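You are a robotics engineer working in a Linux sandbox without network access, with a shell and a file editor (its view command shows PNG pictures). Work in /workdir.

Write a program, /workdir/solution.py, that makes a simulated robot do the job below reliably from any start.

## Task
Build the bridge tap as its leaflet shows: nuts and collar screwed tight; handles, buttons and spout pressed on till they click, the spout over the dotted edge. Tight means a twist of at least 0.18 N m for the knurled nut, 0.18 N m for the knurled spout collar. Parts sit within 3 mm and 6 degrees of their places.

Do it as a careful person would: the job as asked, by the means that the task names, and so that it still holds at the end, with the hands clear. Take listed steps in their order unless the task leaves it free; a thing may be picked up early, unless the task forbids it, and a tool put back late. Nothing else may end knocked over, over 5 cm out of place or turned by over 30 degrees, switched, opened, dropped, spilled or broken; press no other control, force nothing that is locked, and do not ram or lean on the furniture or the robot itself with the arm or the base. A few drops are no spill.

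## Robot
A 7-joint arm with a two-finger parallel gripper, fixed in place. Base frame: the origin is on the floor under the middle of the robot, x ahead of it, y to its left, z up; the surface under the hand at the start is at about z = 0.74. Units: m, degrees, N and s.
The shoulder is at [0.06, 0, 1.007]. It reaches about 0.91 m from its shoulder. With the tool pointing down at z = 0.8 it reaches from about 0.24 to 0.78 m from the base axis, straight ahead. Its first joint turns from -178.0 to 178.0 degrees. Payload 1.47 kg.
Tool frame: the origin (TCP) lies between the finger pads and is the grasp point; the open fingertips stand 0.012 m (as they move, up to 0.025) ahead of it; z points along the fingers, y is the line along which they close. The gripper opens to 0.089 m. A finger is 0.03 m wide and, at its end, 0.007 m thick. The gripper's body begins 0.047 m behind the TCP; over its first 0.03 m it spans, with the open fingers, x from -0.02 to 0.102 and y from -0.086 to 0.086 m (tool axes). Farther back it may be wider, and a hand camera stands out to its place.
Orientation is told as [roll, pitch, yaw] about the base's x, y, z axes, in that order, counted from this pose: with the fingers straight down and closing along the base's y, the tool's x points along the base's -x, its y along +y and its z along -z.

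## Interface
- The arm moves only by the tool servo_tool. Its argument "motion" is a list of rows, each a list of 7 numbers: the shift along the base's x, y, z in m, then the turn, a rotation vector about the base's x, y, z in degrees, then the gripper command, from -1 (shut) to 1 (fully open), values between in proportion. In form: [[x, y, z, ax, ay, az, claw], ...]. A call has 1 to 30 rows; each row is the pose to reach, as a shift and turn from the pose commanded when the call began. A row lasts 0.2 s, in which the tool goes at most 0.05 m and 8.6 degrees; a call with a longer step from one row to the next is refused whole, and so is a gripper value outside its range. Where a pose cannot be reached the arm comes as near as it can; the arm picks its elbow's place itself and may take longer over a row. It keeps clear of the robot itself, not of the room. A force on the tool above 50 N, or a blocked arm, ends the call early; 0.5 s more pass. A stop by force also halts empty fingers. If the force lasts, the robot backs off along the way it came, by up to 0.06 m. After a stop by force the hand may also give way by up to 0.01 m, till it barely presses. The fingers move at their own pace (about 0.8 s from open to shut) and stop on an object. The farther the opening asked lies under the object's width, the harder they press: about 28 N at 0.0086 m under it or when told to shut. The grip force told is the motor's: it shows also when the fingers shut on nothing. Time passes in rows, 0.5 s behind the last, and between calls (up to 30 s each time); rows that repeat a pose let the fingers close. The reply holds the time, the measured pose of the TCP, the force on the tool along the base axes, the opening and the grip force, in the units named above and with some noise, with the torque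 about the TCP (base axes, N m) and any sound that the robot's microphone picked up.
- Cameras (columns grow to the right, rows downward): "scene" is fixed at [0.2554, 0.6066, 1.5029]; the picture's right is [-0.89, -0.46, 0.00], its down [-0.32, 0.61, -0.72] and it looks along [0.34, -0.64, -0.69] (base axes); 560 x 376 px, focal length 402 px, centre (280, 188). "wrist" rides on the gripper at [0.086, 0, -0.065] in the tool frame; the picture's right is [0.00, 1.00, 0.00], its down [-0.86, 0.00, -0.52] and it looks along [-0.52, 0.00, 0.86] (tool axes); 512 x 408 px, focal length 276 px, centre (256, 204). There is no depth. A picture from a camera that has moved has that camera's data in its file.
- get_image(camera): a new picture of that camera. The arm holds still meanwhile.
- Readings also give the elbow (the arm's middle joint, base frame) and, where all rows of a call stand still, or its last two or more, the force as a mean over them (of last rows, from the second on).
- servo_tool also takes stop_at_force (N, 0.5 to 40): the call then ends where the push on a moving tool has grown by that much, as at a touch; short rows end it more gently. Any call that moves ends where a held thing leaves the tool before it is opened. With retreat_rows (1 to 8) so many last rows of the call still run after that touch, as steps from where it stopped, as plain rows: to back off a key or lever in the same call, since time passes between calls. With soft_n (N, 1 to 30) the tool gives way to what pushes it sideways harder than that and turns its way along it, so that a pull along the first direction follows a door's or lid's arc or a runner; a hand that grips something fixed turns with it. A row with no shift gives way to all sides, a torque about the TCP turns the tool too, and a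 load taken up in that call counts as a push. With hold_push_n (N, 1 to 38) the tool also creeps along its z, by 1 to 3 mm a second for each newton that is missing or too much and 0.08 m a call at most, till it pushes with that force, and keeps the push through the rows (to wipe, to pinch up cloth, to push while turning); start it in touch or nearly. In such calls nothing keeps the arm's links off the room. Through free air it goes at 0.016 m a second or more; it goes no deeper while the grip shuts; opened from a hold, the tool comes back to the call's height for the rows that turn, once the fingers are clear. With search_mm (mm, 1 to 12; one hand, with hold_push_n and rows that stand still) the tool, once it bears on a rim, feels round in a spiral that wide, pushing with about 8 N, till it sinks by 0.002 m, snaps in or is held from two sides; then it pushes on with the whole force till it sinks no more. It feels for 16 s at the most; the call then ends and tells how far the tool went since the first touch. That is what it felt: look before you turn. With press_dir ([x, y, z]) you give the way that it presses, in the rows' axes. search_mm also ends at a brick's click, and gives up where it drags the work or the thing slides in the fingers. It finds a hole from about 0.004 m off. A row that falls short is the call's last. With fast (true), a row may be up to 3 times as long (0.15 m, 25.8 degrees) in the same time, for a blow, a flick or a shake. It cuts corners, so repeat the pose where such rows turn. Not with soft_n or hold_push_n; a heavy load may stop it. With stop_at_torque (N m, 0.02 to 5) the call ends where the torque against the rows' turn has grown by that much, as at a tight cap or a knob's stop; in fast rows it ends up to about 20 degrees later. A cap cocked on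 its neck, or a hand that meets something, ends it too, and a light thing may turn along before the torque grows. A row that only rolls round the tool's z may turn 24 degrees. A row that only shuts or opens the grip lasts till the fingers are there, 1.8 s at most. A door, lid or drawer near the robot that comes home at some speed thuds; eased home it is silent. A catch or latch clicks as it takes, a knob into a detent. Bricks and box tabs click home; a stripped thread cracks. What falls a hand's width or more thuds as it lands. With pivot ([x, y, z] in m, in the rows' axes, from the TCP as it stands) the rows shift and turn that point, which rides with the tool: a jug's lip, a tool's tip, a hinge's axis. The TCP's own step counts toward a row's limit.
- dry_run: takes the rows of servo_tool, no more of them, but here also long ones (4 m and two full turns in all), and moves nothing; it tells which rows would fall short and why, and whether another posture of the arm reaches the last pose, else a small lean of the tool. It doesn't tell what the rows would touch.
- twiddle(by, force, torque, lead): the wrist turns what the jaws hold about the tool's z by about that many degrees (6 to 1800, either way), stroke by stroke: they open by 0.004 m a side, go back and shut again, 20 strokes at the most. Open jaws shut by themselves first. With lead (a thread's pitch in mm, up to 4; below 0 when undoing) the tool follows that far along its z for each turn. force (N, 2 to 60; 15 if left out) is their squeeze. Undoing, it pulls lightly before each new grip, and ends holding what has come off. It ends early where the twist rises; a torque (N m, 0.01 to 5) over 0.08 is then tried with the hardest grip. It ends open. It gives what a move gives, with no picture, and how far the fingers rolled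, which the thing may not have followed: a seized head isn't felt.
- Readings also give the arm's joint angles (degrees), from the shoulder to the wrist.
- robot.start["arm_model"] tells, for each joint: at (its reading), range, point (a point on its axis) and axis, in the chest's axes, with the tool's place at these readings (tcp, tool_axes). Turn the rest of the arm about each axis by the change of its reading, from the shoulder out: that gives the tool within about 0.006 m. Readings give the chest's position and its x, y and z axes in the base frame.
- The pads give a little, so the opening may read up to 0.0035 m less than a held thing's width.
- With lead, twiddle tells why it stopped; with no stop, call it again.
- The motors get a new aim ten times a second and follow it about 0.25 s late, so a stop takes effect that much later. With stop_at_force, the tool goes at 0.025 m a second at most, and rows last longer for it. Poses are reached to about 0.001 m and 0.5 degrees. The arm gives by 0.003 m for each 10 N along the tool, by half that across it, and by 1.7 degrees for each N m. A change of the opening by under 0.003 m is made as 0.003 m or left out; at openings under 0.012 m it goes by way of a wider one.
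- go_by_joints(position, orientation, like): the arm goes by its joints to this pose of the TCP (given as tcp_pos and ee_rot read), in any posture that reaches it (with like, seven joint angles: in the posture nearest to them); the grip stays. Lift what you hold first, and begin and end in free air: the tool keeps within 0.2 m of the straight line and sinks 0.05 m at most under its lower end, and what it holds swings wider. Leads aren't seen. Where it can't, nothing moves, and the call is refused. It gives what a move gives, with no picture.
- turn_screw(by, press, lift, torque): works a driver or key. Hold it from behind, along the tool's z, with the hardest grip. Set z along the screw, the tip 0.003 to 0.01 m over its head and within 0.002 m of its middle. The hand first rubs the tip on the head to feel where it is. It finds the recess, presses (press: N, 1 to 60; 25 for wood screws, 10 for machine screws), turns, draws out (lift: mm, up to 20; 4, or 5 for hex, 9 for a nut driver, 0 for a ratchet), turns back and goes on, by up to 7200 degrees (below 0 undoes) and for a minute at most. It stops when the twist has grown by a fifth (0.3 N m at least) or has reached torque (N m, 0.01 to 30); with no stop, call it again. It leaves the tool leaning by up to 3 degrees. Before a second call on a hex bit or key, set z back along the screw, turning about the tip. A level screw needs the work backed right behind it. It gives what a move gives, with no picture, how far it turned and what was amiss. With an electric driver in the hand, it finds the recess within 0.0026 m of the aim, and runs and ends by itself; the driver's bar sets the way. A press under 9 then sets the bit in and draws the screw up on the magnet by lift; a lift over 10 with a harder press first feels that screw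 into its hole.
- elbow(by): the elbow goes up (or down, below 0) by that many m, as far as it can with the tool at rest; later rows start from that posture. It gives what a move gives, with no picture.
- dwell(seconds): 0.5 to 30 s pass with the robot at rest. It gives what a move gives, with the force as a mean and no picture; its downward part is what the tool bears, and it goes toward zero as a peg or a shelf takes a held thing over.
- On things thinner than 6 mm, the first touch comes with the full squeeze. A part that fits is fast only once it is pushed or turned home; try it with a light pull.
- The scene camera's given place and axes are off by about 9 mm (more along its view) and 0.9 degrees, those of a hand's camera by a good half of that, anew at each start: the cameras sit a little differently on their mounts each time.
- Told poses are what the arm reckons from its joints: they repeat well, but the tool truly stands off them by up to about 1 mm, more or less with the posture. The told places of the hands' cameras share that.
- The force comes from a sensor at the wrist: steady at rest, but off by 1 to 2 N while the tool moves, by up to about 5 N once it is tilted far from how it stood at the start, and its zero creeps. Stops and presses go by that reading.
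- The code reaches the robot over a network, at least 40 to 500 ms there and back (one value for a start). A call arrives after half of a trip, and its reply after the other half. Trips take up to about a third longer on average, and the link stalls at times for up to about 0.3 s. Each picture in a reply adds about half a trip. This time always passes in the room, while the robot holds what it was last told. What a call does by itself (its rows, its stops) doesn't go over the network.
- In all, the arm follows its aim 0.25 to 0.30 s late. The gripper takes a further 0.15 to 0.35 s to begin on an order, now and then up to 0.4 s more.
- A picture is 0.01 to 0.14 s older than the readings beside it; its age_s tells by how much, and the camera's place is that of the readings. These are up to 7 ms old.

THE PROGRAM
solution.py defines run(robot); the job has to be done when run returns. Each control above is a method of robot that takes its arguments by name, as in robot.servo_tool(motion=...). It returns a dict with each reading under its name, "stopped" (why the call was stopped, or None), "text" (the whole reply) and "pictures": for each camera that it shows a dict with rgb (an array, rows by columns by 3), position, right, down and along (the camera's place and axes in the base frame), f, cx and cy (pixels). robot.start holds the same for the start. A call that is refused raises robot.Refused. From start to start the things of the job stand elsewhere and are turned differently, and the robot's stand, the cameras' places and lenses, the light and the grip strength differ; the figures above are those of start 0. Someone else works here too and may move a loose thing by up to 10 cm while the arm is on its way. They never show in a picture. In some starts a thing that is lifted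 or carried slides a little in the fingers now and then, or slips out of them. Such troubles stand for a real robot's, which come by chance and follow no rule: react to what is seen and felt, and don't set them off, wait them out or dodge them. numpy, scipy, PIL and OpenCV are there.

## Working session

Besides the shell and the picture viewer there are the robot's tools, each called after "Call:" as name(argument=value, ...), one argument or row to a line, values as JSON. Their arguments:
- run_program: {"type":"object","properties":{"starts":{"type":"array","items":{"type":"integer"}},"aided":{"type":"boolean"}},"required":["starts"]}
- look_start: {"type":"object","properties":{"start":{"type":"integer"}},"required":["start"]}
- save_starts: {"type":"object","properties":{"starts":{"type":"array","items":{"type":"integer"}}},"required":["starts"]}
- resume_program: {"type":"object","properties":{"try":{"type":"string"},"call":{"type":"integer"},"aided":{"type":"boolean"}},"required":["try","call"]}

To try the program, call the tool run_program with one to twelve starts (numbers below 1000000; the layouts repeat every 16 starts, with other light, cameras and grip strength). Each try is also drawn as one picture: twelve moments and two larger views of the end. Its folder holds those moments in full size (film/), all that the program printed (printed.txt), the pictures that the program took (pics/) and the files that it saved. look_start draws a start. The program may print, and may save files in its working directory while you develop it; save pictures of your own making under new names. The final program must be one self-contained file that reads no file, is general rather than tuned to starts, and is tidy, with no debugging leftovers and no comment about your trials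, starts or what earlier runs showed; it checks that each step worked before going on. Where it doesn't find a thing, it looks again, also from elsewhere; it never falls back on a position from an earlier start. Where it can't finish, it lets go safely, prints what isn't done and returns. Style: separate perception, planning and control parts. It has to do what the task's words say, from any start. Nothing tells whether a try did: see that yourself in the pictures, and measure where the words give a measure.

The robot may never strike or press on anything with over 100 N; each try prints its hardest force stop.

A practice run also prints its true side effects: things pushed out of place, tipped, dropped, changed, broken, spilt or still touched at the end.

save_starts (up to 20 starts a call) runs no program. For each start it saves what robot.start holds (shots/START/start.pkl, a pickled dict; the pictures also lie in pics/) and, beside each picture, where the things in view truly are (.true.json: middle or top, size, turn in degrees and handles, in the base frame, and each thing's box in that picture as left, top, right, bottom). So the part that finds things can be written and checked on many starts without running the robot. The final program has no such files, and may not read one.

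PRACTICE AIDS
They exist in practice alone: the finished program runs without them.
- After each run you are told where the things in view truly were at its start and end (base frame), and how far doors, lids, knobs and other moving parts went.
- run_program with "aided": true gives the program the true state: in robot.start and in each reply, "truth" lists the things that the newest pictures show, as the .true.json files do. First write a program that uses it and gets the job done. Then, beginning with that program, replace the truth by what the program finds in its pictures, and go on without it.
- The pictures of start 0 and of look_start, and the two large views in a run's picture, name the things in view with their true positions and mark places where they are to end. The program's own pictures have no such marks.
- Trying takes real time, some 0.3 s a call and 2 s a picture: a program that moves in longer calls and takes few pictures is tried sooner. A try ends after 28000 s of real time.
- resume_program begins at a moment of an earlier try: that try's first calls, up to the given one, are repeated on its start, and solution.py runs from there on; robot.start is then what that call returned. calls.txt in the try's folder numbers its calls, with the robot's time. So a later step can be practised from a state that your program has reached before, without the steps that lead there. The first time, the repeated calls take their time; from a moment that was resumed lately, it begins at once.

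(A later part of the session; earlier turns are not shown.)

```bash
cd /workdir; cat src/50_kinematics.py src/55_paths.py src/58_grasps.py
```

```text
# ======================================================================================
# Planning
# ======================================================================================

class Kinematics:
    """The arm's geometry as the robot tells it. Postures are solved with the elbow up."""

    ELBOW_UP = np.array([0.0, 35, 0, 80, 0, 65, 0])
    LEAST_BEND = 32      # of the elbow joint, which keeps the arm from stretching fully
    STIFFNESS = np.array([1500, 1500, 1000, 1000, 1000, 800, 800])      # of the joints, N m per radian

    def __init__(self, start):
        model = start["arm_model"]
        chest = shift_by(start["chest position"])
        tool = shift_by(model["tcp"])
        tool[:3, :3] = Rotation.from_matrix(np.transpose(model["tool_axes"])).as_matrix()
        self.tool = chest @ tool
        self.rest = np.array(model["at"], float)
        self.limits = np.array(model["range"], float) + [4, -4]
        self.axes = unit(model["axis"])
        self.points = apply(chest, np.array(model["point"], float))
        self.shoulder = self.points[1]

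    def forward(self, joints):
        """Tool poses, and a point on each joint's axis and its direction, for rows of joint angles."""
        chain = np.tile(np.eye(4), (len(joints), 1, 1))
        points, axes = [], []
        for point, axis, angles in zip(self.points, self.axes, (joints - self.rest).T):
            points.append(chain[:, :3, :3] @ point + position(chain))
            axes.append(chain[:, :3, :3] @ axis)
            link = turn(axis, angles)
            link[:, :3, 3] = point - link[:, :3, :3] @ point
            chain = chain @ link
        return chain @ self.tool, np.stack(points, 1), np.stack(axes, 1)

    def jacobian(self, joints):
        """Tool poses, and the tool's shift and turn for each radian of each joint."""
        poses, points, axes = self.forward(joints)
        columns = np.concatenate([np.cross(axes, position(poses)[:, None] - points), axes], -1)
        return poses, np.swapaxes(columns, 1, 2)

    def give(self, joints, force):
        """The step by which the tool's aim must lead its pose for it to exert that force."""
        (pose,), (jacobian,) = self.jacobian(joints[None])
        step = jacobian @ (jacobian[:3].T @ force / self.STIFFNESS)
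        shifted = step[:3] + 0.00015 * (force + axis_of(pose) * (axis_of(pose) @ force))
        return np.r_[shifted, np.degrees(step[3:])] / 0.84

    def guess(self, poses):
        """Rough joint angles: the arm swung toward each pose, and the hand rolled to suit it."""
        joints = np.tile(self.ELBOW_UP, (len(poses), 1))
        left = inverse(self.forward(joints[:1])[0])
        offsets = position(poses) - self.shoulder
        joints[:, 0] = np.degrees(np.arctan2(offsets[:, 1], offsets[:, 0]))
        left = left @ turn(Z, -joints[:, 0]) @ poses
        joints[:, 6] = np.degrees(np.arctan2(left[:, 1, 0] - left[:, 0, 1], left[:, 0, 0] + left[:, 1, 1]))
        return joints

    def solve(self, poses):
        """Joint angles for the poses, and which of the poses can be reached."""
        joints = self.guess(poses)
        weights = np.array([1, 1, 1, 0.3, 0.3, 0.3])
        for _ in range(16):
            reached, jacobian = self.jacobian(joints)
            errors = step_between(reached, poses) * weights
            errors[:, 3:] = np.radians(errors[:, 3:])
            jacobian = jacobian * weights[:, None]
            jacobian[:, :, 2] = 0
            transposed = np.swapaxes(jacobian, 1, 2)
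            change = np.degrees(transposed @ np.linalg.solve(jacobian @ transposed + 2e-4 * np.eye(6),
                                                             errors[..., None]))[..., 0]
            joints += change * np.minimum(1, 25 / (np.abs(change).max(1, keepdims=True) + 1e-9))
            joints[:, 3] = np.maximum(joints[:, 3], self.LEAST_BEND)
        joints[:, 6] = wrapped(joints[:, 6])
        within = ((joints > self.limits[:, 0]) & (joints < self.limits[:, 1])).all(1)
        return joints, within & (norm(errors) < 0.0005)

    def link_spheres(self, joints):
        """Centres and radii of spheres that cover the upper arm, the elbow, the crooked forearm and the wrist."""
        _, points, axes = self.forward(joints)
        shoulder, upper, elbow, wrist, flange = (points[:, i] for i in (1, 2, 3, 5, 6))
        spheres = [(shoulder + (upper - shoulder) * share, 0.058) for share in (0.35, 0.5, 0.65, 0.8, 1.0)]
        spheres += [(elbow + axes[:, 3] * aside, 0.05) for aside in (-0.06, -0.025, 0.01)]
        spheres += [(wrist - axes[:, 4] * back, 0.05) for back in np.arange(0, 0.33, 0.04)]
        spheres += [(wrist - axes[:, 4] * back - axes[:, 5] * aside, 0.046)
                    for back, aside in ((0, 0.062), (0.045, 0.062), (0.09, 0.058), (0.135, 0.04))]
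        spheres += [(flange - axes[:, 6] * back, 0.05) for back in (0, 0.05, 0.1)]
        centres, radii = zip(*spheres)
        return np.stack(centres, 1), np.array(radii)

    def may_reach(self, poses):
        """A quick test that weeds out most poses that are too far away."""
        flange = position(poses) - 0.247 * axis_of(poses) - self.shoulder
        along = (flange * axis_of(poses)).sum(-1)
        across = np.sqrt(np.maximum(norm(flange) ** 2 - along ** 2, 0))
        return np.hypot(across - 0.076, along) < 0.65


class Pathfinder:
    """Finds postures, viewpoints and paths that keep the arm and the hand clear of the scene."""

    MARGIN = 0.018

    def __init__(self, kinematics, scene):
        self.kinematics = kinematics
        self.scene = scene

    def clearance(self, joints, poses, points, solids):
        """How far the arm's links and the given tool points stay from the solids, for each pose."""
        centres, radii = self.kinematics.link_spheres(joints)
        links = (distance_to(solids, centres, 0.1) - radii).min(1)
        tool = apply(poses, points)
        above_unknown = tool[..., 2].min(1) - self.scene.unknown_below
        return np.minimum.reduce([links, distance_to(solids, tool, 0.03).min(1), above_unknown])

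    def usable(self, poses, points, solids, margin):
        """Which poses can be reached with that much room around the given tool points."""
        good = self.kinematics.may_reach(poses)
        if good.any():
            joints, reached = self.kinematics.solve(poses[good])
            if reached.any():
                reached[reached] = self.clearance(joints[reached], poses[good][reached], points, solids) > margin
            good[good] = reached
        return good

    def viewpoint(self, target, distance, points, joints, earlier=(), slant=30, subject=None):
        """A tool pose that shows the target from about that distance and slant, unlike earlier sight lines."""
        yaw, pitch, bearing, stretch = grid(np.arange(0, 360, 15), (-30, -15, 0, 15, 30, 45, 60),
                                            (6, 18, 32), (1, 1.2, 1.5, 1.9, 2.4))
        poses = turn(Z, yaw) @ turn(Y, pitch) @ DOWN
        sights = axis_of(poses @ turn(Y, -bearing))
        cameras = target - sights * (distance * stretch)[:, None]
        poses = placed_at(poses, cameras - poses[:, :3, :3] @ CAMERA_PLACE)
        cost = (np.abs(angle_between(sights, -Z) - slant) / 15 + np.abs(pitch) / 40 + np.abs(bearing - 28) / 60
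                + 3 * (stretch - 1) + np.abs(self.kinematics.guess(poses)[:, 6] - joints[6]) / 200)
        for sight in earlier:
            cost += 4 * np.maximum(0, 1 - angle_between(sights, sight) / 42)
        rays = target - sights[:, None] * np.arange(0.03, distance, 0.006)[:, None]
        hiding = self.scene.ground()[:2] + self.scene.standing(subject)
        cost += 400 * np.maximum(0, 0.014 - distance_to(hiding, rays).min(1))
        solids = self.scene.solids()
        for batch in by_cost(cost, self.kinematics.may_reach(poses)):
            good = self.usable(poses[batch], points, solids, self.MARGIN)
            if good.any():
                return poses[batch[good][0]]
        return None

    def route(self, joints, goal, points, solids):
        """Joint angles to pass through on the way to the goal pose, with as wide a margin as can be had; or None."""
        routes = (self._route(joints, goal, points, solids, self.MARGIN * share) for share in (1, 0.55, 0.25))
        return next((route for route in routes if route is not None), None)

    def _route(self, joints, goal, points, solids, margin):
        start = self.kinematics.forward(joints[None])[0][0]
        poses = np.concatenate([[start, goal], self._refuges(start), self._refuges(goal)])
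        nodes, good = self.kinematics.solve(poses)
        if not good[1]:
            return None
        nodes[0] = joints
        room = self.clearance(nodes, poses, points, solids)
        good = good & (room > margin / 2)
        good[:2] = True
        nodes, poses, room = nodes[good], poses[good], np.minimum(room[good], margin)
        lengths = (norm(position(poses)[:, None] - position(poses)) + 0.06
                   + norm((nodes[:, None] - nodes)[..., 3:]) / 1500)
        checked = set()
        while True:
            total, before = dijkstra(lengths, indices=0, return_predecessors=True)
            if np.isinf(total[1]):
                return None
            chain = [1]
            while chain[0] != 0:
                chain.insert(0, before[chain[0]])
            edges = [edge for edge in zip(chain, chain[1:]) if edge not in checked]
            if not edges:
                return nodes[chain]
            for a, b in edges:
                checked.add((a, b))
                if not self._is_free(nodes[a], nodes[b], room[a], room[b], margin, points, solids):
                    lengths[a, b] = lengths[b, a] = np.inf
                    break

    def refuge(self, pose, points, solids):
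        """The pose itself if it is clear of the solids, else the nearest one behind or above it that is; or None."""
        poses = np.concatenate([[pose], self._refuges(pose)])
        poses = poses[self.usable(poses, points, solids, 0.005)]
        return min(poses, key=lambda other: norm(position(other) - position(pose)), default=None)

    def _refuges(self, pose):
        """Poses behind, above and robot-ward of a pose, through which a path may lead."""
        inward = unit((self.kinematics.shoulder - position(pose)) * [1, 1, 0])
        upright = placed_at(turn_onto(axis_of(pose), -Z) @ pose, position(pose))
        rise, pull = grid((0.03, 0.06, 0.1, 0.15, 0.21, 0.28, 0.34), (0, 0.4, 0.9))
        lifts = shift_by(rise[:, None] * (Z + pull[:, None] * inward))
        backs = pose @ shift(z=-np.array([0.02, 0.05, 0.1, 0.16]))
        return np.concatenate([backs, lifts @ pose] + [lifts[9:] @ upright] * bool(tilt_of(pose) < 170))

    def _is_free(self, a, b, room_a, room_b, margin, points, solids):
        """Whether a straight move of the joints keeps the margin, which may taper toward tight ends."""
        levers = np.array([0.8, 0.8, 0.5, 0.55, 0.3, 0.3, 0.11])
        count = int(norm(np.radians(b - a) * levers) / 0.012) + 3
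        joints = np.linspace(a, b, count)
        poses = self.kinematics.forward(joints)[0]
        gone = np.r_[0, np.cumsum(norm(np.diff(position(poses), axis=0)))]
        needed = np.minimum(room_a + 0.15 * gone, room_b + 0.15 * (gone[-1] - gone))
        needed = np.minimum(needed, margin) - 0.0015
        for first in range(0, count, 12):
            part = slice(first, first + 12)
            if (self.clearance(joints[part], poses[part], points, solids) < needed[part]).any():
                return False
        return True


def by_cost(cost, allowed=True, size=32):
    """Batches of indices, the cheapest first."""
    order = np.argsort(cost)
    order = order[np.broadcast_to(allowed, cost.shape)[order]]
    return [order[first:first + size] for first in range(0, len(order), size)]


@dataclass
class Grasp:
    pose: np.ndarray      # of the tool, in the part's frame
    width: float          # of the part between the pads
    opening: float        # of the fingers as they come and go


def pad_holds(band, leans):
    """Ways to hold a band with the pads closing along its y: tool poses in the part's frame, and their costs."""
    heights = np.linspace(band.low + 2, band.high - 2, min(int((band.high - band.low) / 8 + 1.5) | 1, 7))
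    lean, height, across, depth = grid(leans, heights, (-11, -5.5, 0, 5.5, 11), (2, 3.5, 6, 8, 14))
    poses = (shift(band.offset * MM, 0, height * MM) @ turn(Y, lean) @ DOWN
             @ shift(across * MM, 0, depth * MM - tip_reach(band.width)))
    off_middle = np.abs(height - heights.mean()) / (band.high - band.low)
    return poses, 5 / depth + (across / 12) ** 2 + off_middle + 2 / band.radius


def lowest_hand_point(poses, width):
    """The height of the hand's lowest corner at each tool pose."""
    corners = np.concatenate([solid.corners() for solid in finger_solids(width) + PALM_SOLIDS])
    corners = corners[ConvexHull(corners).vertices]
    return (poses[..., 2, :3] @ corners.T).min(-1) + poses[..., 2, 3]


def hand_fits(kind, grasp):
    """Whether the hand can come up to the part and shut with only its pads touching."""
    points = apply(inverse(grasp.pose), kind.skin)
    on_the_way = points + np.array([0, 0.01, 0.022, 0.036])[:, None, None] * Z
    return (distance_to(finger_solids(grasp.width), points).min() > -0.0008
            and distance_to(finger_solids(grasp.opening) + PALM_SOLIDS, on_the_way).min() > 0.002)


class GraspPlanner:
    """Chooses how to take a part and where to put it down."""

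    STANDOFF = 0.05
    LINK_MARGIN = 0.004      # between other things and the spheres around the arm
    SLACK = 0.012            # how far the fingers may slide down the spout as they press it home
    YAWS = np.arange(0, 360, 15)

    def __init__(self, paths, gaps=(0.014, 0.008), margin=0.002):
        self.paths = paths
        self.scene = paths.scene
        self.gaps = gaps          # by how much the fingers open wider than a part, as far as there is room
        self.margin = margin      # between the hand and other things

    def room(self, tools, width, opening, without=None, lift=STANDOFF):
        """The room around the hand as it comes along its z, shuts and lifts; negative where that can't be done."""
        standing, ground = self.scene.standing(without), self.scene.ground()[:2]
        points = np.concatenate([hand_points(width), hand_points(opening)])
        room = np.where(self.paths.kinematics.may_reach(tools), 0.02, -1)
        backs = [tools @ shift(z=-back) for back in (0, self.STANDOFF, 0.022)]
        for poses in backs + [shift(z=lift) @ tools, shift(z=lift / 2) @ tools]:
            left = np.flatnonzero(room > 0)
            if len(left):
                joints, reached = self.paths.kinematics.solve(poses[left])
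                centres, radii = self.paths.kinematics.link_spheres(joints)
                hand = apply(poses[left], points)
                room[left] = np.minimum.reduce([
                    room[left], np.where(reached, 1, -1),
                    (distance_to(ground + standing, centres, 0.1) - radii).min(1) - self.LINK_MARGIN,
                    distance_to(standing, hand, 0.025).min(1) - self.margin,
                    np.where(distance_to(ground, hand, 0.005).min(1) > 0.0012, 1, -1)])
        return room

    def upright(self, part, tips, joints):
        """A grasp along a standing part's axis, with the fingertips that high above its foot; or None."""
        width = part.kind.bands[0].width
        yaws = np.arange(0, 360, part.kind.period or 15)
        grasps = turn(Z, yaws) @ shift(z=tips + tip_reach(width)) @ DOWN
        tools = part.pose @ grasps
        for gap in self.gaps:
            room = self.room(tools, width, width + gap, part)
            if room.max() > 0:
                cost = self._awkwardness(tools, part.middle, joints, part) - np.minimum(room, 0.01) / 0.004
                return Grasp(grasps[np.where(room > 0, cost, np.inf).argmin()], width, width + gap)
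        return None

    def _awkwardness(self, tools, target, joints, subject=None):
        """A cost for the wrist's roll, and for things between the camera at its standoff and the target."""
        roll = wrapped(self.paths.kinematics.guess(tools)[:, 6])
        cameras = apply(tools, CAMERA_PLACE[None] - self.STANDOFF * Z)
        rays = target + (cameras - target) * np.linspace(0.2, 1, 20)[:, None]
        hidden = distance_to(self.scene.standing(subject), rays).min(1) < 0.012
        return np.abs(roll - joints[6]) / 180 + (roll / 140) ** 4 + 2 * hidden

    def mounting_pose(self, place, period, grasp, lift, joints):
        """The place, turned about its axis by so many periods that the grasp best reaches it from above; or None."""
        places = place @ turn(Z, np.arange(0, 360, period or 15))
        tools = places @ grasp.pose
        room = self.room(shift(z=0.006) @ tools, grasp.width, grasp.opening, lift=lift)
        cost = self._awkwardness(tools, position(place) + 0.03 * Z, joints) - room / 0.005
        return places[np.where(room > 0, cost, np.inf).argmin()] if room.max() > 0 else None

    def _seems_free(self, tools, width, without):
        """A quick test of reach and of a few of the hand's points."""
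        opening = width + self.gaps[-1]
        tips = np.concatenate([solid.corners() for solid in finger_solids(opening)[::5]])
        free = (self.paths.kinematics.may_reach(tools)
                & (lowest_hand_point(tools, width) > self.scene.board[2, 3] - BOARD_THICKNESS))
        for points in (tips, hand_points(opening)[::-40], hand_points(opening)[::9]):
            if free.any():
                gaps = distance_to(self.scene.solids(without), apply(tools[free], points), 0.005)
                free[free] = gaps.min(1) > self.margin - 0.0008
        return free

    def _likely_holds(self, part, leans, bands=None):
        """The pad holds, from all sides, that seem free: their spins, unspun poses, widths and costs."""
        found = []
        level_spin = 0 if part.kind.period else np.degrees(np.arctan2(part.pose[2, 1], part.pose[2, 0]))
        for band in bands or part.kind.bands:
            poses, costs = pad_holds(band, leans)
            for spin in np.add(band.spins, level_spin):
                tools = part.pose @ turn(Z, spin) @ poses
                free = self._seems_free(tools, band.width, part)
                found.append((np.full(free.sum(), spin), poses[free], np.full(free.sum(), band.width),
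                              costs[free] + lean_of(tools[free]) / 50))
        return [np.concatenate(column) for column in zip(*found)]

    def _workable(self, part, poses, widths, costs):
        """Yields the index and the Grasp of the holds that work where the part lies, roughly the cheapest first."""
        costs = costs + np.random.default_rng(0).uniform(0, 0.5, len(costs))
        for batch in by_cost(costs, np.isfinite(costs), 32)[:150]:
            batch = batch[self.paths.usable(part.pose @ poses[batch], np.zeros((1, 3)), self.scene.solids(part),
                                            self.LINK_MARGIN)]
            for width, gap in product(np.unique(widths[batch]), self.gaps):
                some = [i for i in batch[widths[batch] == width]
                        if hand_fits(part.kind, Grasp(poses[i], width, width + gap))]
                if some:
                    room = self.room(part.pose @ poses[some], width, width + gap, part)
                    yield from ((i, Grasp(poses[i], width, width + gap)) for i in np.array(some)[room > 0])

    def slanted(self, spout, place):
        """A grasp for the spout that serves both where it lies and at its place; or None.

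        The pads close in the plane of its arch, so that its weight can't swing it, and the camera sees its foot.
        """
        spins, poses, widths, costs = self._likely_holds(spout, np.arange(-90, 91, 15))
        poses = turn(Z, spins) @ poses
        costs += np.abs(wrapped(spins - 90, 180)) / 10
        costs += np.maximum(40 - angle_between(position(poses @ shift_by(CAMERA_PLACE)), Z), 0) / 5
        lifted = shift(z=2 * self.STANDOFF) @ place
        costs[~self.paths.kinematics.may_reach(lifted @ poses)] = np.inf
        costs[~self._seems_free(place @ poses, widths.max(), spout)] = np.inf
        for _, grasp in self._workable(spout, poses, widths, costs):
            tools = shift(z=np.array([0, -self.SLACK])) @ place @ grasp.pose
            if self.room(tools, grasp.width, grasp.opening, spout, 2 * self.STANDOFF).min() > 0.001:
                return grasp
        return None

    def restanding(self, part):
        """A grasp and a pose on free ground that bring the part nearer to standing within reach; or None.

        A part that is too far over is first laid on its side, and so is the spout, which can't stand.
        A small part may be let go a little askew or aloft.
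        """
        bands, tilts, askew = None, np.arange(0, tilt_of(part.pose) + 45, 90), np.array([0, 8, 16, -8, -16])
        if part.kind is SPOUT:
            bands, tilts, askew = [replace(SPOUT.bands[0], spins=(90, 270))], [90], np.zeros(1)
        spins, poses, widths, costs = self._likely_holds(part, np.arange(-180, 180, 7.5), bands)
        for tilt in tilts:
            attitudes = turn(Y, np.r_[tilt + askew, -tilt - askew])
            hull = apply(turn(Z, 90), part.kind.shape.hull)
            attitudes = shift(z=-apply(attitudes, hull)[..., 2].min(1)) @ attitudes
            tools = attitudes[:, None] @ poses
            aloft = np.zeros(tools.shape[:2])
            for width in np.unique(widths):
                aloft[:, widths == width] = np.maximum(0.002 - lowest_hand_point(tools[:, widths == width], width), 0)
            extra = np.abs(np.tile(askew, 2))[:, None] / 8 + aloft / 0.002 + lean_of(tools) / 50
            extra[aloft > 0.005] = np.inf
            best = extra.argmin(0)
            for i, grasp in islice(self._workable(part, turn(Z, spins) @ poses, widths, costs + extra.min(0)), 12):
                attitude = shift(z=aloft[best[i], i]) @ attitudes[best[i]] @ turn(Z, -spins[i])
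                place = self.free_place(part.kind, attitude, grasp, part)
                if place is not None:
                    return grasp, place
        return None

    def dragging(self, part):
        """A tool pose with the shut fingertips on top of a part, and a shift that draws it nearer; or None."""
        inward = unit((self.paths.kinematics.shoulder - part.middle) * [1, 1, 0])
        points = apply(part.pose, part.kind.shape.points)
        top = points[points[:, 2] > points[:, 2].max() - MM]
        touch = top[np.argsort(-top @ inward)[:len(top) * 2 // 5]].mean(0)
        yaw, lean, roll = grid(np.arange(-90, 91, 15), np.arange(0, 70, 4), (0, 180))
        tools = turn_onto(X, inward) @ turn(Z, yaw) @ turn(Y, lean) @ DOWN @ turn(Z, roll)
        tips = apply(tools, np.concatenate([solid.corners() for solid in finger_solids(0)[::5]]))
        lowest = tips[..., 2:] < tips[..., 2:].min(1, keepdims=True) + MM
        tools = placed_at(tools, touch - (tips * lowest).sum(1) / lowest.sum(1))
        room = self.room(tools, 0, 0, part)
        tools, yaw, room = tools[room > 0], yaw[room > 0], room[room > 0]
        for way in 0.05 * turn(Z, (0, 25, -25, 50, -50, 75, -75))[:, :3, :3] @ inward if len(tools) else ():
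            track = shift_by(np.linspace(0 * way, way, 4))
            if distance_to(self.scene.standing(part), apply(track @ part.pose, part.kind.skin)).min() > 0.004:
                least = np.min([room] + [self.room(stage @ tools, 0, 0, part) for stage in track[1:]], 0)
                if least.max() > 0:
                    return tools[np.where(least > 0, least - np.abs(yaw) * 1e-4, -np.inf).argmax()], way
        return None

    def free_place(self, kind, attitude, grasp, without=None):
        """Where on level, open ground and well within reach a held part can be put down in that attitude; or None."""
        size, shoulder = 0.01, self.paths.kinematics.shoulder
        x, y = np.meshgrid(np.arange(-0.34, 0.341, size), np.arange(-0.6, 0.601, size), indexing="ij")
        outside = np.maximum(np.abs(x) - 0.125, np.abs(y) - 0.37)
        cells = apply(self.scene.board, np.stack([x, y, -BOARD_THICKNESS * (outside > 0)], -1))
        space = np.minimum(distance_to(self.scene.standing(without), cells + 0.015 * Z, 0.07), 3 * np.abs(outside))
        away = norm((cells - shoulder)[..., :2])
        rows, columns = np.nonzero((space > 0.03) & (away > 0.33) & (away < 0.66))
        rows, columns = rows[::3], columns[::3]
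        attitudes = turn(Z, self.YAWS) @ shift_by(-apply(attitude, kind.shape.middle[None])[0] * [1, 1, 0]) @ attitude
        footprints = apply(turn(Z, -yaw_of(self.scene.board)) @ attitudes, kind.skin[::4])[..., :2] / size
        spaces = ndimage.map_coordinates(space, [rows[:, None, None] + footprints[..., 0],
                                                 columns[:, None, None] + footprints[..., 1]], order=1).min(-1)
        spots = cells[rows, columns]
        costs = np.abs(away[rows, columns] - 0.52) / 0.1 - spaces.max(1) / 0.012 + np.abs(outside[rows, columns]) / 0.15
        costs[spaces.max(1) < 0.022] = np.inf
        for _ in range(6):
            if np.isinf(costs).all():
                break
            best = costs.argmin()
            costs[norm(spots - spots[best]) < 0.06] = np.inf
            places = shift_by(spots[best]) @ attitudes[spaces[best] > 0.7 * spaces[best].max()]
            tools = places @ grasp.pose
            room = self.room(tools, grasp.width, grasp.opening, without)
            if room.max() > 0.004:
                outward = axis_of(tools) @ unit((spots[best] - shoulder) * [1, 1, 0])
                cost = self._awkwardness(tools, spots[best], np.zeros(7), without) - room / 0.005 - 2 * outward
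                return places[np.where(room > 0.004, cost, np.inf).argmin()]
        return None
```

```bash
cd /workdir; cat src/70_control.py
```

```text
# ======================================================================================
# Control
# ======================================================================================

class Arm:
    """The robot's controls in terms of poses. `aim` follows the pose last commanded."""

    YIELD = 0.00012      # m for each N, by which a pressing tool gives way to the side in each round

    def __init__(self, robot, kinematics):
        self.robot = robot
        self.kinematics = kinematics
        self.reading = robot.start
        self.aim = self.pose
        self.asked_opening = self.opening
        self.free_force = self.force      # what the sensor read just before the last touch
        self.clicked = False
        self.held = None             # the Part in the hand, with its pose in the tool frame
        self.grasp = None
        self.lost = None             # a Part that has left the fingers, with the pose where that was noticed

    @property
    def pose(self):
        pose = shift_by(self.reading["tcp_pos"])
        pose[:3, :3] = Rotation.from_euler("xyz", self.reading["ee_rot"], degrees=True).as_matrix()
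        return pose @ DOWN

    @property
    def joints(self):
        return np.array(self.reading["joint angles"], float)

    @property
    def opening(self):
        return self.reading["gripper_width"]

    @property
    def force(self):
        return np.array(self.reading.get("mean force", self.reading["force"]), float)

    def _call(self, control, **arguments):
        try:
            self.reading = control(**arguments)
        except self.robot.Refused as refusal:
            raise Setback(f"a move was refused: {refusal}") from refusal
        self.clicked |= any(line.startswith("heard") and ("snap" in line or "click" in line)
                            for line in self.reading["text"].splitlines())

    def follow(self, waypoints, goal):
        """Goes through the joint waypoints to the goal pose, in hops that stay close to the planned path."""
        hops = []
        for a, b in zip(waypoints, waypoints[1:]):
            count = int(max(np.abs(b - a)[:6].max() / 40, abs(b - a)[6] / 170)) + 1
            hops.extend(np.linspace(a, b, count + 1)[1:])
        poses = self.kinematics.forward(np.array(hops))[0]
        poses[-1] = goal
        for joints, pose in zip(hops, poses):
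            angles = Rotation.from_matrix((pose @ DOWN)[:3, :3]).as_euler("xyz", degrees=True)
            try:
                self._call(self.robot.go_by_joints, position=position(pose).tolist(), orientation=angles.tolist(),
                           like=joints.tolist())
                self.aim = pose
            except Setback:
                self.slide(pose, 0.03)
            if self.reading["stopped"]:
                raise self._shortfall()

    def _shortfall(self):
        """Takes the arm's aim back to where a move has ended early; returns the setback that this is."""
        self.aim, reason = self.pose, self.reading["stopped"] or "out of reach"
        has_met_something = "blocked" in reason or "passed its limit" in reason
        return (Bump if has_met_something else Setback)(f"a move fell short: {reason}")

    def slide(self, goal, stride=0.01, guard=None, hold=0):
        """Goes straight to the goal, stride by stride. With a guard force, tells whether it touched on the way."""
        whole = step_between(self.aim, goal)
        count = int(max(norm(whole[:3]) / stride, norm(whole[3:]) / 6)) + 1
        poses = nudged(self.aim, whole * np.r_[np.arange(1, count + 1) / count, np.ones(hold)][:, None])
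        claw = float(np.clip(2 * self.asked_opening / FULL_OPENING - 1, -1, 1))
        options = {"stop_at_force": guard} if guard else {}
        for first in range(0, len(poses), 30):
            start, batch = self.aim, poses[first:first + 30]
            rows = [step + [claw] for step in step_between(start, batch).tolist()]
            self._call(self.robot.servo_tool, motion=rows, **options)
            self.aim = batch[-1]
            if guard and "as much as was asked" in (self.reading["stopped"] or ""):
                step = step_between(start, batch[-1])
                share = (position(self.pose) - position(start)) @ step[:3] / max(step[:3] @ step[:3], 1e-12)
                self.aim = nudged(start, step * np.clip(share, 0, 1))
                return True
            if self.reading["stopped"] or "out of reach" in self.reading["text"]:
                raise self._shortfall()
        return False

    def rest(self, rows=3):
        """Holds still till the readings are steady."""
        self.slide(self.aim, hold=rows - 1)

    def steer(self, goal, stride=0.01, guard=None, hold=0):
        """Like slide, but aims off by the servo's present error, so that the measured pose comes to the goal."""
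        return self.slide(nudged(self.aim, step_between(self.pose, goal)), stride, guard, hold)

    def settle(self, goal, stride=0.01):
        for _ in range(3):
            self.steer(goal, stride, hold=3)
            if norm(position(self.pose) - position(goal)) < 0.00025:
                break

    def rise(self, height):
        self.slide(shift(z=height) @ self.aim, 0.008, hold=1)

    def withdraw(self, distance):
        self.slide(self.aim @ shift(z=-distance), 0.008, hold=1)

    def feel_down(self, depth, stride=0.002):
        """Goes down gently, and tells whether it touched something."""
        self.free_force = self.force
        return self.slide(shift(z=-depth) @ self.aim, stride, guard=3, hold=1)

    def open_to(self, opening):
        self.asked_opening, self.held = min(opening, FULL_OPENING), None
        for _ in range(3):
            self.slide(self.aim)
            if abs(self.opening - self.asked_opening) < 0.003:
                break

    def grip(self, kind, grasp):
        self.asked_opening = 0
        self.slide(self.aim)
        self.rest()
        self.held, self.grasp = Part(kind, inverse(grasp.pose)), grasp
        self.check_hold()

    def check_hold(self):
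        if self.held and not -0.0045 < self.opening - self.grasp.width < 0.003:
            self.lost, self.held = Part(self.held.kind, self.pose @ self.held.pose), None
            raise Setback(f"the {self.lost.kind.name} is not in the fingers as it should be")

    def points(self):
        """Points on the hand and on what it holds, in the tool frame."""
        points = hand_points(self.opening)
        return np.concatenate([points, apply(self.held.pose, self.held.kind.skin)]) if self.held else points

    def press(self, most, lowest, way=-Z):
        """Pushes that way, harder and harder, till a click, the force `most` or the TCP height `lowest`."""
        line, force, idle_rounds = self.aim, min(8, most), 0

        def level():
            return shift(z=self.pose[2, 3] - line[2, 3]) @ line

        for _ in range(30):
            height = self.pose[2, 3]
            try:
                self.slide(nudged(level(), self.kinematics.give(self.joints, force * way)), 0.003, hold=3)
            except Setback:      # the arm is blocked, and can press no harder
                break
            line = shift_by(self.YIELD * (self.force - self.free_force + force * way) * [1, 1, 0]) @ line
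            is_stuck = height - self.pose[2, 3] < 0.001
            idle_rounds = idle_rounds + 1 if is_stuck and force >= most else 0
            if self.clicked or self.pose[2, 3] < lowest or idle_rounds == 2:
                break
            force = min(force + 6 * is_stuck, most)
        self.slide(level(), 0.006, hold=2)

    def screw(self, torque, pitch, most_turns):
        """Screws down what is between the fingers, which end open; tells whether it came tight."""
        for _ in range(most_turns):
            self._call(self.robot.twiddle, by=360, force=20, lead=pitch, torque=torque)
            self.aim, self.asked_opening, self.held = self.pose, self.opening, None
            if "rose to the torque asked" in (self.reading["stopped"] or ""):
                return True
        return False

    def picture(self):
        return self.robot.get_image(camera="wrist")["pictures"]["wrist"]


class Mover:
    """Moves the arm along planned paths, and picks parts up and puts them down."""

    def __init__(self, arm, paths):
        self.arm = arm
        self.paths = paths
        self.scene = paths.scene

    def travel(self, goal):
        waypoints = self.paths.route(self.arm.joints, goal, self.arm.points(), self.scene.solids())
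        if waypoints is None:
            raise Setback("there is no clear way for the arm")
        self.arm.follow(waypoints, goal)
        self.arm.rest()
        self.arm.check_hold()

    def take(self, part, grasp):
        """From the standoff: comes up to the part and grips it."""
        tool = part.pose @ grasp.pose
        self.arm.settle(tool @ shift(z=-0.04))
        if self.arm.steer(tool @ shift(z=-0.001), 0.005, guard=6, hold=3):
            raise Setback(f"the hand met something on its way to the {part.kind.name}")
        self.arm.settle(tool, 0.002)
        self.scene.forget(part)
        self.arm.grip(part.kind, grasp)

    def lift(self):
        """Lifts the held part; one that holds fast is let go."""
        if self.arm.slide(shift(z=GraspPlanner.STANDOFF) @ self.arm.aim, 0.008, guard=14, hold=1):
            self.release()
            raise Setback("the part holds fast")
        self.arm.check_hold()

    def put_down(self, place):
        """From above the place: lowers the held part till it is there or touches, lets go and withdraws."""
        tool = place @ inverse(self.arm.held.pose)
        if not self.arm.steer(shift(z=0.008) @ tool, 0.005, guard=5, hold=3):
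            self.arm.feel_down(self.arm.pose[2, 3] - tool[2, 3] + 0.0005)
        self.release()
        self.arm.withdraw(GraspPlanner.STANDOFF)

    def drag(self, part, tool, way):
        """Sets the shut fingertips on a part that is too far away to be gripped, and draws it along the ground."""
        arm = self.arm
        arm.open_to(0)
        self.travel(shift(z=0.012) @ tool @ shift(z=-GraspPlanner.STANDOFF))
        arm.settle(shift(z=0.012) @ tool @ shift(z=-0.02))
        arm.settle(shift(z=0.004) @ tool, 0.005)
        if arm.feel_down(0.009, 0.001):
            for share in (0, 0.06, 0.06, 0.12, 0.26, 0.5):
                lacking = np.clip(5 - (arm.force - arm.free_force)[2], -2, 4)
                bearing = nudged(arm.aim, arm.kinematics.give(arm.joints, -lacking * Z))
                arm.slide(shift_by(share * way) @ bearing, 0.001, hold=3)
            part.pose = shift_by(way) @ part.pose
        arm.rise(GraspPlanner.STANDOFF)

    def release(self):
        """Lets go of the held part, which then counts as loose."""
        self.scene.loose.append(Part(self.arm.held.kind, self.arm.pose @ self.arm.held.pose))
        self.arm.open_to(self.arm.grasp.opening)

    def back_off(self):
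        """Opens the empty hand a little and draws it back, as far as the arm has room for that."""
        self.arm.open_to(self.arm.opening + 0.008)
        backs, solids = self.arm.pose @ shift(z=-np.array([0.04, 0.07, 0.1])), self.scene.solids()
        if self.paths.usable(backs[:1], np.zeros((1, 3)), solids, 0)[0]:
            self.arm.withdraw(0.1 if self.paths.usable(backs[1:], self.arm.points(), solids, 0.004).all() else 0.04)
```

```bash
cd /workdir; cat src/90_job.py; cat dev/ed.py; cat dev/base.py
```

```text
# ======================================================================================
# Job
# ======================================================================================

LET_GO, PRESS, CLICK, SCREW = "let go", "press", "click", "screw"


@dataclass(eq=False)
class Step:
    """One part to mount. Measures are in millimetres; heights are those of the part's foot over the board."""
    kind: Kind
    side: float
    tips: float          # how high above its foot the fingertips take the part
    brink: float         # where it would stand on top instead of going in or over
    entered: float       # below which it is surely going in or over
    home: float
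    fastening: str
    yaw: float = 0.0

    @property
    def name(self):
        sides = {RED_SIDE: "red side", MIDDLE: "middle", BLUE_SIDE: "blue side"}
        return f"{self.kind.name} ({sides[self.side]})"

    @property
    def place(self):
        """Its home in the body's frame."""
        return shift(0, self.side * MM, self.home * MM) @ turn(Z, self.yaw)

    @property
    def drop(self):
        """How far above its home the fingers must let it go, in metres."""
        return self.above_home(self.brink - self.tips) if self.kind is SEAT else 0.0

    def above_home(self, height):
        return (height - self.home) * MM


def both_sides(red_kind, blue_kind, *measures):
    return [Step(red_kind, RED_SIDE, *measures), Step(blue_kind, BLUE_SIDE, *measures)]


LEAFLET = [*both_sides(SEAT, SEAT, 5.5, 114, 111.5, 82, LET_GO),
           *both_sides(RED_CARTRIDGE, BLUE_CARTRIDGE, 32, 114, 112.3, 92, PRESS),
           *both_sides(NUT, NUT, 2, 113.5, 111.3, 104, SCREW),
           *both_sides(SHROUD, SHROUD, 3, 117, 104, 100, LET_GO),
           *both_sides(HANDLE, HANDLE, 23.5, 146, 143, 130, CLICK),
           *both_sides(RED_BUTTON, BLUE_BUTTON, 6.5, 158, 155.3, 152, CLICK),
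           Step(BUSH, MIDDLE, 6.5, 124, 124, 119, PRESS),
           Step(COLLAR, MIDDLE, 8, 123, 120.8, 114, SCREW),
           Step(SPOUT, MIDDLE, 0, 138, 125, 95, CLICK, yaw=180)]


class Builder:
    """Works through the leaflet."""

    TRIES = 12
    HOVER = 0.04
    GENTLE, FIRM, HARD = 7, 30, 39      # N
    TIGHT = 0.26                        # N m, with a margin over what the task asks
    THREAD_PITCH = 1.5                  # mm
    PECKS = np.concatenate([radius * MM * turn(Z, np.arange(count) * 360 / count)[:, :3, 0]
                            for radius, count in ((1, 6), (2.2, 8))])

    def __init__(self, robot):
        kinematics = Kinematics(robot.start)
        self.scene = Scene()
        self.arm = Arm(robot, kinematics)
        self.paths = Pathfinder(kinematics, self.scene)
        self.grasps = GraspPlanner(self.paths)
        tight_grasps = [GraspPlanner(self.paths, (0.005,), margin) for margin in (0.0005, -0.001)]
        self.all_grasps = [self.grasps] + tight_grasps
        self.mover = Mover(self.arm, self.paths)
        self.observer = Observer(self.mover)
        self.to_do = list(LEAFLET)
        self.begun = None            # the step whose part may have been left on the tap
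        self.failures = Counter()    # in the present step: of each way to move a part, and of each kind of setback

    def build(self):
        self.keep_trying(self.observer.survey)
        while self.to_do:
            step = self.to_do[0]
            self.keep_trying(self.mount, step)
            self.scene.mounted.append(Part(step.kind, step.place))
            self.to_do.pop(0)
            self.failures.clear()
            print(f"mounted: {step.name}")

    def keep_trying(self, action, *arguments):
        for _ in range(self.TRIES):
            try:
                return action(*arguments)
            except (Setback, ValueError) as setback:      # a ValueError comes from a fit with nothing to work on
                self.note(setback)
                self.recover()
        raise Unfinished("too many tries went wrong")

    def note(self, setback):
        print(f"trying again, as {setback}")
        self.failures[type(setback)] += 1
        if self.failures[Bump] == 3:
            raise Unfinished("the arm keeps meeting something")

    def recover(self):
        """Gets the hand clear and empty, and looks for anything that it has lost."""
        for _ in range(4):
            try:
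                if self.arm.held:
                    self.arm.check_hold()
                    self.lay_aside()
                else:
                    self.mover.back_off()
                lost, self.arm.lost = self.arm.lost, None
                return lost and self.observer.search_below(lost)
            except (Setback, ValueError) as setback:
                self.note(setback)
        raise Unfinished("the hand can't get clear")

    def lay_aside(self):
        """Puts the held part down on free ground: standing if it can be, the spout on its side."""
        held = self.arm.held
        self.mover.lift()
        grasp = replace(self.arm.grasp, pose=inverse(held.pose))
        attitudes = list(turn(X, (90, -90))) if held.kind is SPOUT else [np.eye(4)]
        attitudes.append(placed_at(self.arm.pose @ held.pose, np.zeros(3)))
        for attitude, grasps in product(attitudes, self.all_grasps):
            lowest = apply(attitude, held.kind.shape.hull)[:, 2].min()
            aloft = max(0, lowest + 0.003 - lowest_hand_point(attitude @ grasp.pose, grasp.width))
            place = grasps.free_place(held.kind, shift(z=aloft - lowest) @ attitude, grasp) if aloft < 0.02 else None
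            if place is not None:
                self.carry_to(place)
                self.begun = None
                return
        self.let_go()

    def let_go(self):
        """Lowers whatever the hand holds till it touches, lets go of it there and draws back."""
        if self.arm.held:
            self.arm.feel_down(self.arm.pose[2, 3] - NOMINAL_BOARD_HEIGHT + BOARD_THICKNESS, 0.005)
            self.mover.release()
        self.mover.back_off()

    def mount(self, step):
        """Does a step, going on from where an earlier try has left its part, and checks the result."""
        left = self.examine(step) if self.begun is step else None
        if left and step.kind is SEAT:
            return self.free_seat(step)
        if left and step.kind is SPOUT and self.is_near_home(step, left, 0.008):
            return self.press_on_arch(step, left)
        if left and step.kind is not SPOUT and self.is_near_home(step, left, step.above_home(step.entered)):
            home = self.regrip(step, left)
        else:
            if left:
                self.scene.loose.append(left)
                self.restand(left)
            self.begun = None
            self.fetch(step)
            self.begun = step
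            home = self.hover_over(step)
            self.insert(step, home)
        self.fasten(step, home)
        self.verify(step)

    # Fetching

    def fetch(self, step):
        """Gets the step's part into the hand, first standing it the right way up and within easy reach."""
        least_uprightness = [0.035]
        for _ in range(9):
            part = self.observer.find(step.kind)
            if step.kind is SPOUT:
                grasp = self.grasps.slanted(part, self.scene.body @ step.place)
            else:
                grasp = self.grasps.upright(part, step.tips * MM, self.arm.joints) if part.stands else None
            if grasp and step.kind.two_faced and len(least_uprightness) < 3:
                upright = self.observer.uprightness(part)
                if upright < least_uprightness[-1]:       # once turned over, it only has to look better than before
                    least_uprightness.append(upright)
                    part.pose, grasp = part.pose @ step.kind.flip, None
            if grasp:
                return self.pick(part, grasp)
            self.restand(part)
        raise Setback(f"the {step.kind.name} won't stand")

    def pick(self, part, grasp):
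        self.approach(part, grasp)
        self.observer.confirm(part)
        self.mover.take(part, grasp)
        self.observer.note_grip()
        self.mover.lift()

    def approach(self, part, grasp):
        self.arm.open_to(grasp.opening)
        self.mover.travel(part.pose @ grasp.pose @ shift(z=-GraspPlanner.STANDOFF))

    def restand(self, part, depth=2):
        """Brings the part nearer to standing within reach, or else moves a thing that is in the way of that."""
        ways = [(grasps.restanding, self.transfer) for grasps in self.all_grasps]
        ways.append((self.all_grasps[1].dragging, self.mover.drag))
        for planner, action in sorted(ways, key=lambda way: self.failures[way[0]] // 2):
            plan = planner(part)
            if plan:
                self.failures[planner] += 1      # taken back once it has worked
                action(part, *plan)
                self.failures[planner] -= 1
                return
            hindrance = depth and self.hindrance(part, planner)
            if hindrance:
                hindrance = self.observer.inspect(hindrance)
                if hindrance:
                    self.restand(hindrance, depth - 1)
                return
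        raise Setback(f"the {part.kind.name} is out of reach")

    def hindrance(self, part, planner):
        """The loose thing without which the planner would find a way for the part, if there is one."""
        loose = self.scene.loose
        others = [other for other in loose if other is not part
                  and distance_to(other.solids, part.middle, 1) < (0.3 if other.kind is SPOUT else 0.1)]
        try:
            for other in sorted(others, key=lambda other: other.kind is SPOUT):
                self.scene.loose = [each for each in loose if each is not other]
                if planner(part):
                    return other
        finally:
            self.scene.loose = loose
        return None

    def transfer(self, part, grasp, place):
        self.pick(part, grasp)
        self.carry_to(place)

    def carry_to(self, place):
        self.mover.travel(shift(z=GraspPlanner.STANDOFF) @ place @ inverse(self.arm.held.pose))
        self.mover.put_down(place)

    # Mounting

    def hover_over(self, step):
        """Brings the held part over its place; returns the tool pose at which the part would be home."""
        lift = step.above_home(step.brink) + self.HOVER
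        place = self.grasps.mounting_pose(self.scene.body @ step.place @ shift(z=step.drop), step.kind.period,
                                          self.arm.grasp, lift - step.drop, self.arm.joints)
        if place is None:
            raise Setback(f"the hand has no room to mount the {step.name}")
        place = inverse(self.scene.body) @ place @ shift(z=-step.drop)
        for is_last_look in (False, True):
            self.mover.travel(self.scene.body @ place @ shift(z=lift) @ self.arm.grasp.pose)
            view = self.observer.snap()
            self.observer.locate_held(view)
            if self.observer.locate_body(view) or is_last_look:
                break
            self.observer.relocate_body()
        home, grasp = self.scene.body @ place @ inverse(self.arm.held.pose), self.arm.grasp
        if self.all_grasps[1].room(shift(z=[step.drop + 0.006]) @ home, grasp.width, grasp.opening)[0] <= 0:
            raise Setback(f"the {step.kind.name} has slipped so that the hand has no room to mount it")
        return home

    def insert(self, step, home):
        """Lowers the part into or over its socket, trying a little to the sides where it stands on the brink.

        The long spout is first tried along the line on which its foot may have swung between the pads.
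        """
        self.arm.clicked = False
        brink = shift(z=step.above_home(step.brink)) @ home
        entered = home[2, 3] + step.above_home(step.entered)
        self.arm.settle(placed_at(home, position(home) + (self.arm.pose[2, 3] - home[2, 3]) * Z))
        if self.arm.steer(shift(z=0.006) @ brink, 0.004, guard=4, hold=3):
            raise Setback(f"the {step.kind.name} touched too early")
        swings = np.array([3, -3, 6, -6] if step.kind is SPOUT else [])[:, None] * MM * unit(np.cross(home[:3, 1], Z))
        for peck in np.concatenate([[np.zeros(3)], swings, self.PECKS]):
            self.arm.settle(shift_by(peck + 0.002 * Z) @ brink)
            self.arm.feel_down(self.arm.pose[2, 3] - home[2, 3] - step.drop + 0.002, 0.0015)
            if self.arm.pose[2, 3] > entered:
                self.arm.press(self.GENTLE, entered - 0.001)
            self.arm.check_hold()
            if self.arm.pose[2, 3] < entered:
                return
            self.arm.slide(shift(z=brink[2, 3] + 0.002 - self.arm.pose[2, 3]) @ self.arm.aim, 0.004, hold=3)
        raise Setback(f"the {step.kind.name} won't go on")

    def regrip(self, step, part):
        """Takes hold of a part that is on its socket but not yet home; returns the tool pose for its home."""
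        home = self.scene.body @ step.place
        offset = inverse(home) @ part.pose
        part.pose = home @ shift(z=offset[2, 3]) @ turn(Z, yaw_of(offset))
        self.scene.loose.append(part)
        grasp = self.grasps.upright(part, step.tips * MM, self.arm.joints)
        if grasp is None:
            raise Setback(f"the hand has no room to take the {step.name} again")
        self.approach(part, grasp)
        self.mover.take(part, grasp)
        self.arm.feel_down(max(offset[2, 3], 0) + 0.002)
        return shift(z=-offset[2, 3]) @ part.pose @ grasp.pose

    def fasten(self, step, home):
        """Screws or presses the held part home, lets go and withdraws."""
        if step.fastening == SCREW:
            is_fast = self.arm.screw(self.TIGHT, self.THREAD_PITCH, 8)
        else:
            force = self.GENTLE if step.fastening == LET_GO else self.HARD if step.kind is SPOUT else self.FIRM
            slack = GraspPlanner.SLACK - 0.003 if step.kind is SPOUT else 0.001 if step.fastening == LET_GO else 0.003
            self.arm.press(force, home[2, 3] + step.drop - slack)
            self.arm.open_to(self.arm.grasp.opening)
            is_fast = step.fastening == LET_GO or self.arm.clicked
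        self.arm.withdraw(GraspPlanner.STANDOFF)
        if not is_fast and step.fastening != SCREW and step.kind is not SPOUT:
            top = self.scene.body @ step.place @ shift(z=step.kind.height)
            is_fast = abs(self.press_on_top(top, self.HARD)) < 0.0018
        if not is_fast:
            raise Setback(f"the {step.name} is not home")

    def press_on_top(self, top, force, way=-Z):
        """Presses with the shut fingertips toward that place; tells how far above it they end."""
        goal = position(top) + tip_reach(0) * Z
        self.arm.open_to(0)
        self.arm.settle(placed_at(self.arm.pose, goal + 0.025 * Z))
        if self.arm.feel_down(0.035):
            self.arm.press(force, goal[2] - 0.016, way)
        excess = self.arm.pose[2, 3] - goal[2]
        self.arm.withdraw(0.03)
        return excess

    def go_above(self, top, period):
        """Brings the upright hand over that place, turned like it but for a multiple of the period."""
        grasp = Grasp(shift(z=tip_reach(0)) @ DOWN, 0, 0)
        place = self.grasps.mounting_pose(top, period, grasp, self.HOVER, self.arm.joints)
        if place is None:
            raise Setback("the hand has no room to press from above")
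        self.mover.travel(shift(z=self.HOVER) @ place @ grasp.pose)

    def free_seat(self, step):
        """Nudges a seat that has caught in its socket's mouth; it drops, or else the cartridge takes it along."""
        mouth = self.scene.body @ shift(0, step.side * MM, step.brink * MM)
        self.go_above(mouth, SEAT.period)
        if self.press_on_top(mouth, self.GENTLE) > 0.004:
            raise Setback(f"the {step.name} is stuck on its socket")

    def press_on_arch(self, step, spout):
        """Presses the spout harder than the pads can: on top of its arch, and toward its socket so it can't jam."""
        self.scene.loose.append(spout)
        top = placed_at(turn(Z, yaw_of(spout.pose)) @ ARCH_TOP, position(spout.pose @ ARCH_TOP))
        self.go_above(top, 180)
        self.press_on_top(top, self.HARD + 4, unit(position(spout.pose @ shift(z=0.02)) - position(top)))
        if not self.arm.clicked:
            raise Setback(f"the {step.name} does not click")

    # Checking

    def examine(self, step):
        """The step's part if it shows on its socket. A seat shows only while it is in the socket's mouth."""
        start = step.above_home(step.brink - 12) if step.kind is SEAT else 0
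        return self.observer.examine(step.kind, self.scene.body @ step.place @ shift(z=start),
                                     step.above_home(step.brink + 4) - start)

    def is_near_home(self, step, part, height):
        """Whether the part sits straight and square on its socket, no more than that height above its home."""
        offset = inverse(self.scene.body @ step.place) @ part.pose
        is_square = not step.kind.period or abs(wrapped(yaw_of(offset), step.kind.period)) < 4
        return offset[2, 3] < height and norm(offset[:2, 3]) < 0.004 and tilt_of(offset) < 6 and is_square

    def verify(self, step):
        """Looks at a part that neither clicks nor is felt to be home."""
        if step.fastening in (LET_GO, SCREW):
            part = self.examine(step)
            if step.kind is SEAT:
                if part:
                    self.free_seat(step)
            elif not (part and self.is_near_home(step, part, 0.002)):
                raise Setback(f"the {step.name} does not show in its place")


def run(robot):
    builder = Builder(robot)
    try:
        builder.build()
    except Unfinished as reason:
        print(f"stopped, as {reason}; not done: {', '.join(step.name for step in builder.to_do)}")
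        with suppress(Setback):
            builder.let_go()
def sub(path,a,b):
    path='/workdir/'+path; s=open(path).read(); assert s.count(a)==1,(path,s.count(a),a); open(path,'w').write(s.replace(a,b))
def between(path,a,b,new):
    "replace from the start of a up to (not including) b"
    path='/workdir/'+path; s=open(path).read(); assert s.count(a)==1,(path,s.count(a),a); i=s.index(a); j=s.index(b,i+1) if b else len(s); open(path,'w').write(s[:i]+new+s[j:])
import sys,glob,time,pickle
sys.path.insert(0,'/workdir/dev')
def _load(names,g):
    for f in sorted(glob.glob('/workdir/src/*.py')):
        if int(f.split('/')[-1][:2]) in names: exec(compile(open(f).read(),f,'exec'),g)
_load(range(100),globals())
from data import *
np.set_printoptions(precision=3,suppress=True,linewidth=170)
def views(d,cam,tag): return [View(s,cam,s['tool'],s['opening']) for s in d['shots'] if s['tag'].startswith(tag)]
def overlay(v,c,pts,half=.034,n=260,g=.75):
    C=v.pose; z=unit(c-position(C)); x=unit(np.cross(z,Z)); y=np.cross(z,x)
    a,b=np.meshgrid(np.linspace(-half,half,n),np.linspace(-half,half,n))
    im=cv2.remap(v.rgb.astype('f4')/255,v.project(c+a[...,None]*x+b[...,None]*y).astype('f4'),None,cv2.INTER_CUBIC); im=(255*np.clip(im,0,1)**g).astype('u1')
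    for P,col in pts:
        r=P-position(C); r=r*(norm(c-position(C))/(r@z))[:,None]; uv=(np.c_[r@x,r@y]+half)/(2*half)*(n-1)
        for u in uv: cv2.circle(im,tuple(np.round(u*16).astype(int).tolist()),10,col,-1,cv2.LINE_AA,4)
    return im
KIND={'valve seat':SEAT,'red tap cartridge':RED_CARTRIDGE,'blue tap cartridge':BLUE_CARTRIDGE,'knurled nut':NUT,'valve shroud':SHROUD,'cross handle':HANDLE,'red index button':RED_BUTTON,'blue index button':BLUE_BUTTON,'spout bush':BUSH,'knurled spout collar':COLLAR}
def calibrated(l):
    d=load(l); cam=Camera(); cam.correction,d['body']=pickle.load(open('/workdir/v/cal.pkl','rb'))[l]; return d,cam
def truth_at(s,t):
    "the true entry for part t when picture s was taken (it may have been moved)"
    c=[u for u in s['truth'] if u['name']==t['name'] and norm(np.subtract(u['centre'],t['centre']))<.003]
    return c[0] if c else None
def ground_of(B): return [s.moved(B) for s in(box((-900,900),(-900,900),(-112,-12)),box((-125,125),(-370,370),(-40,0)),box((-54,54),(-129,129),(0,50)))]
def show(v,k,T,half=.034,n=200):
    o=k.shape.outline(position(inverse(T)@v.pose)); return overlay(v,apply(T,k.shape.middle[None])[0],[(apply(T,o.points),(0,255,0))],half,n)
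```

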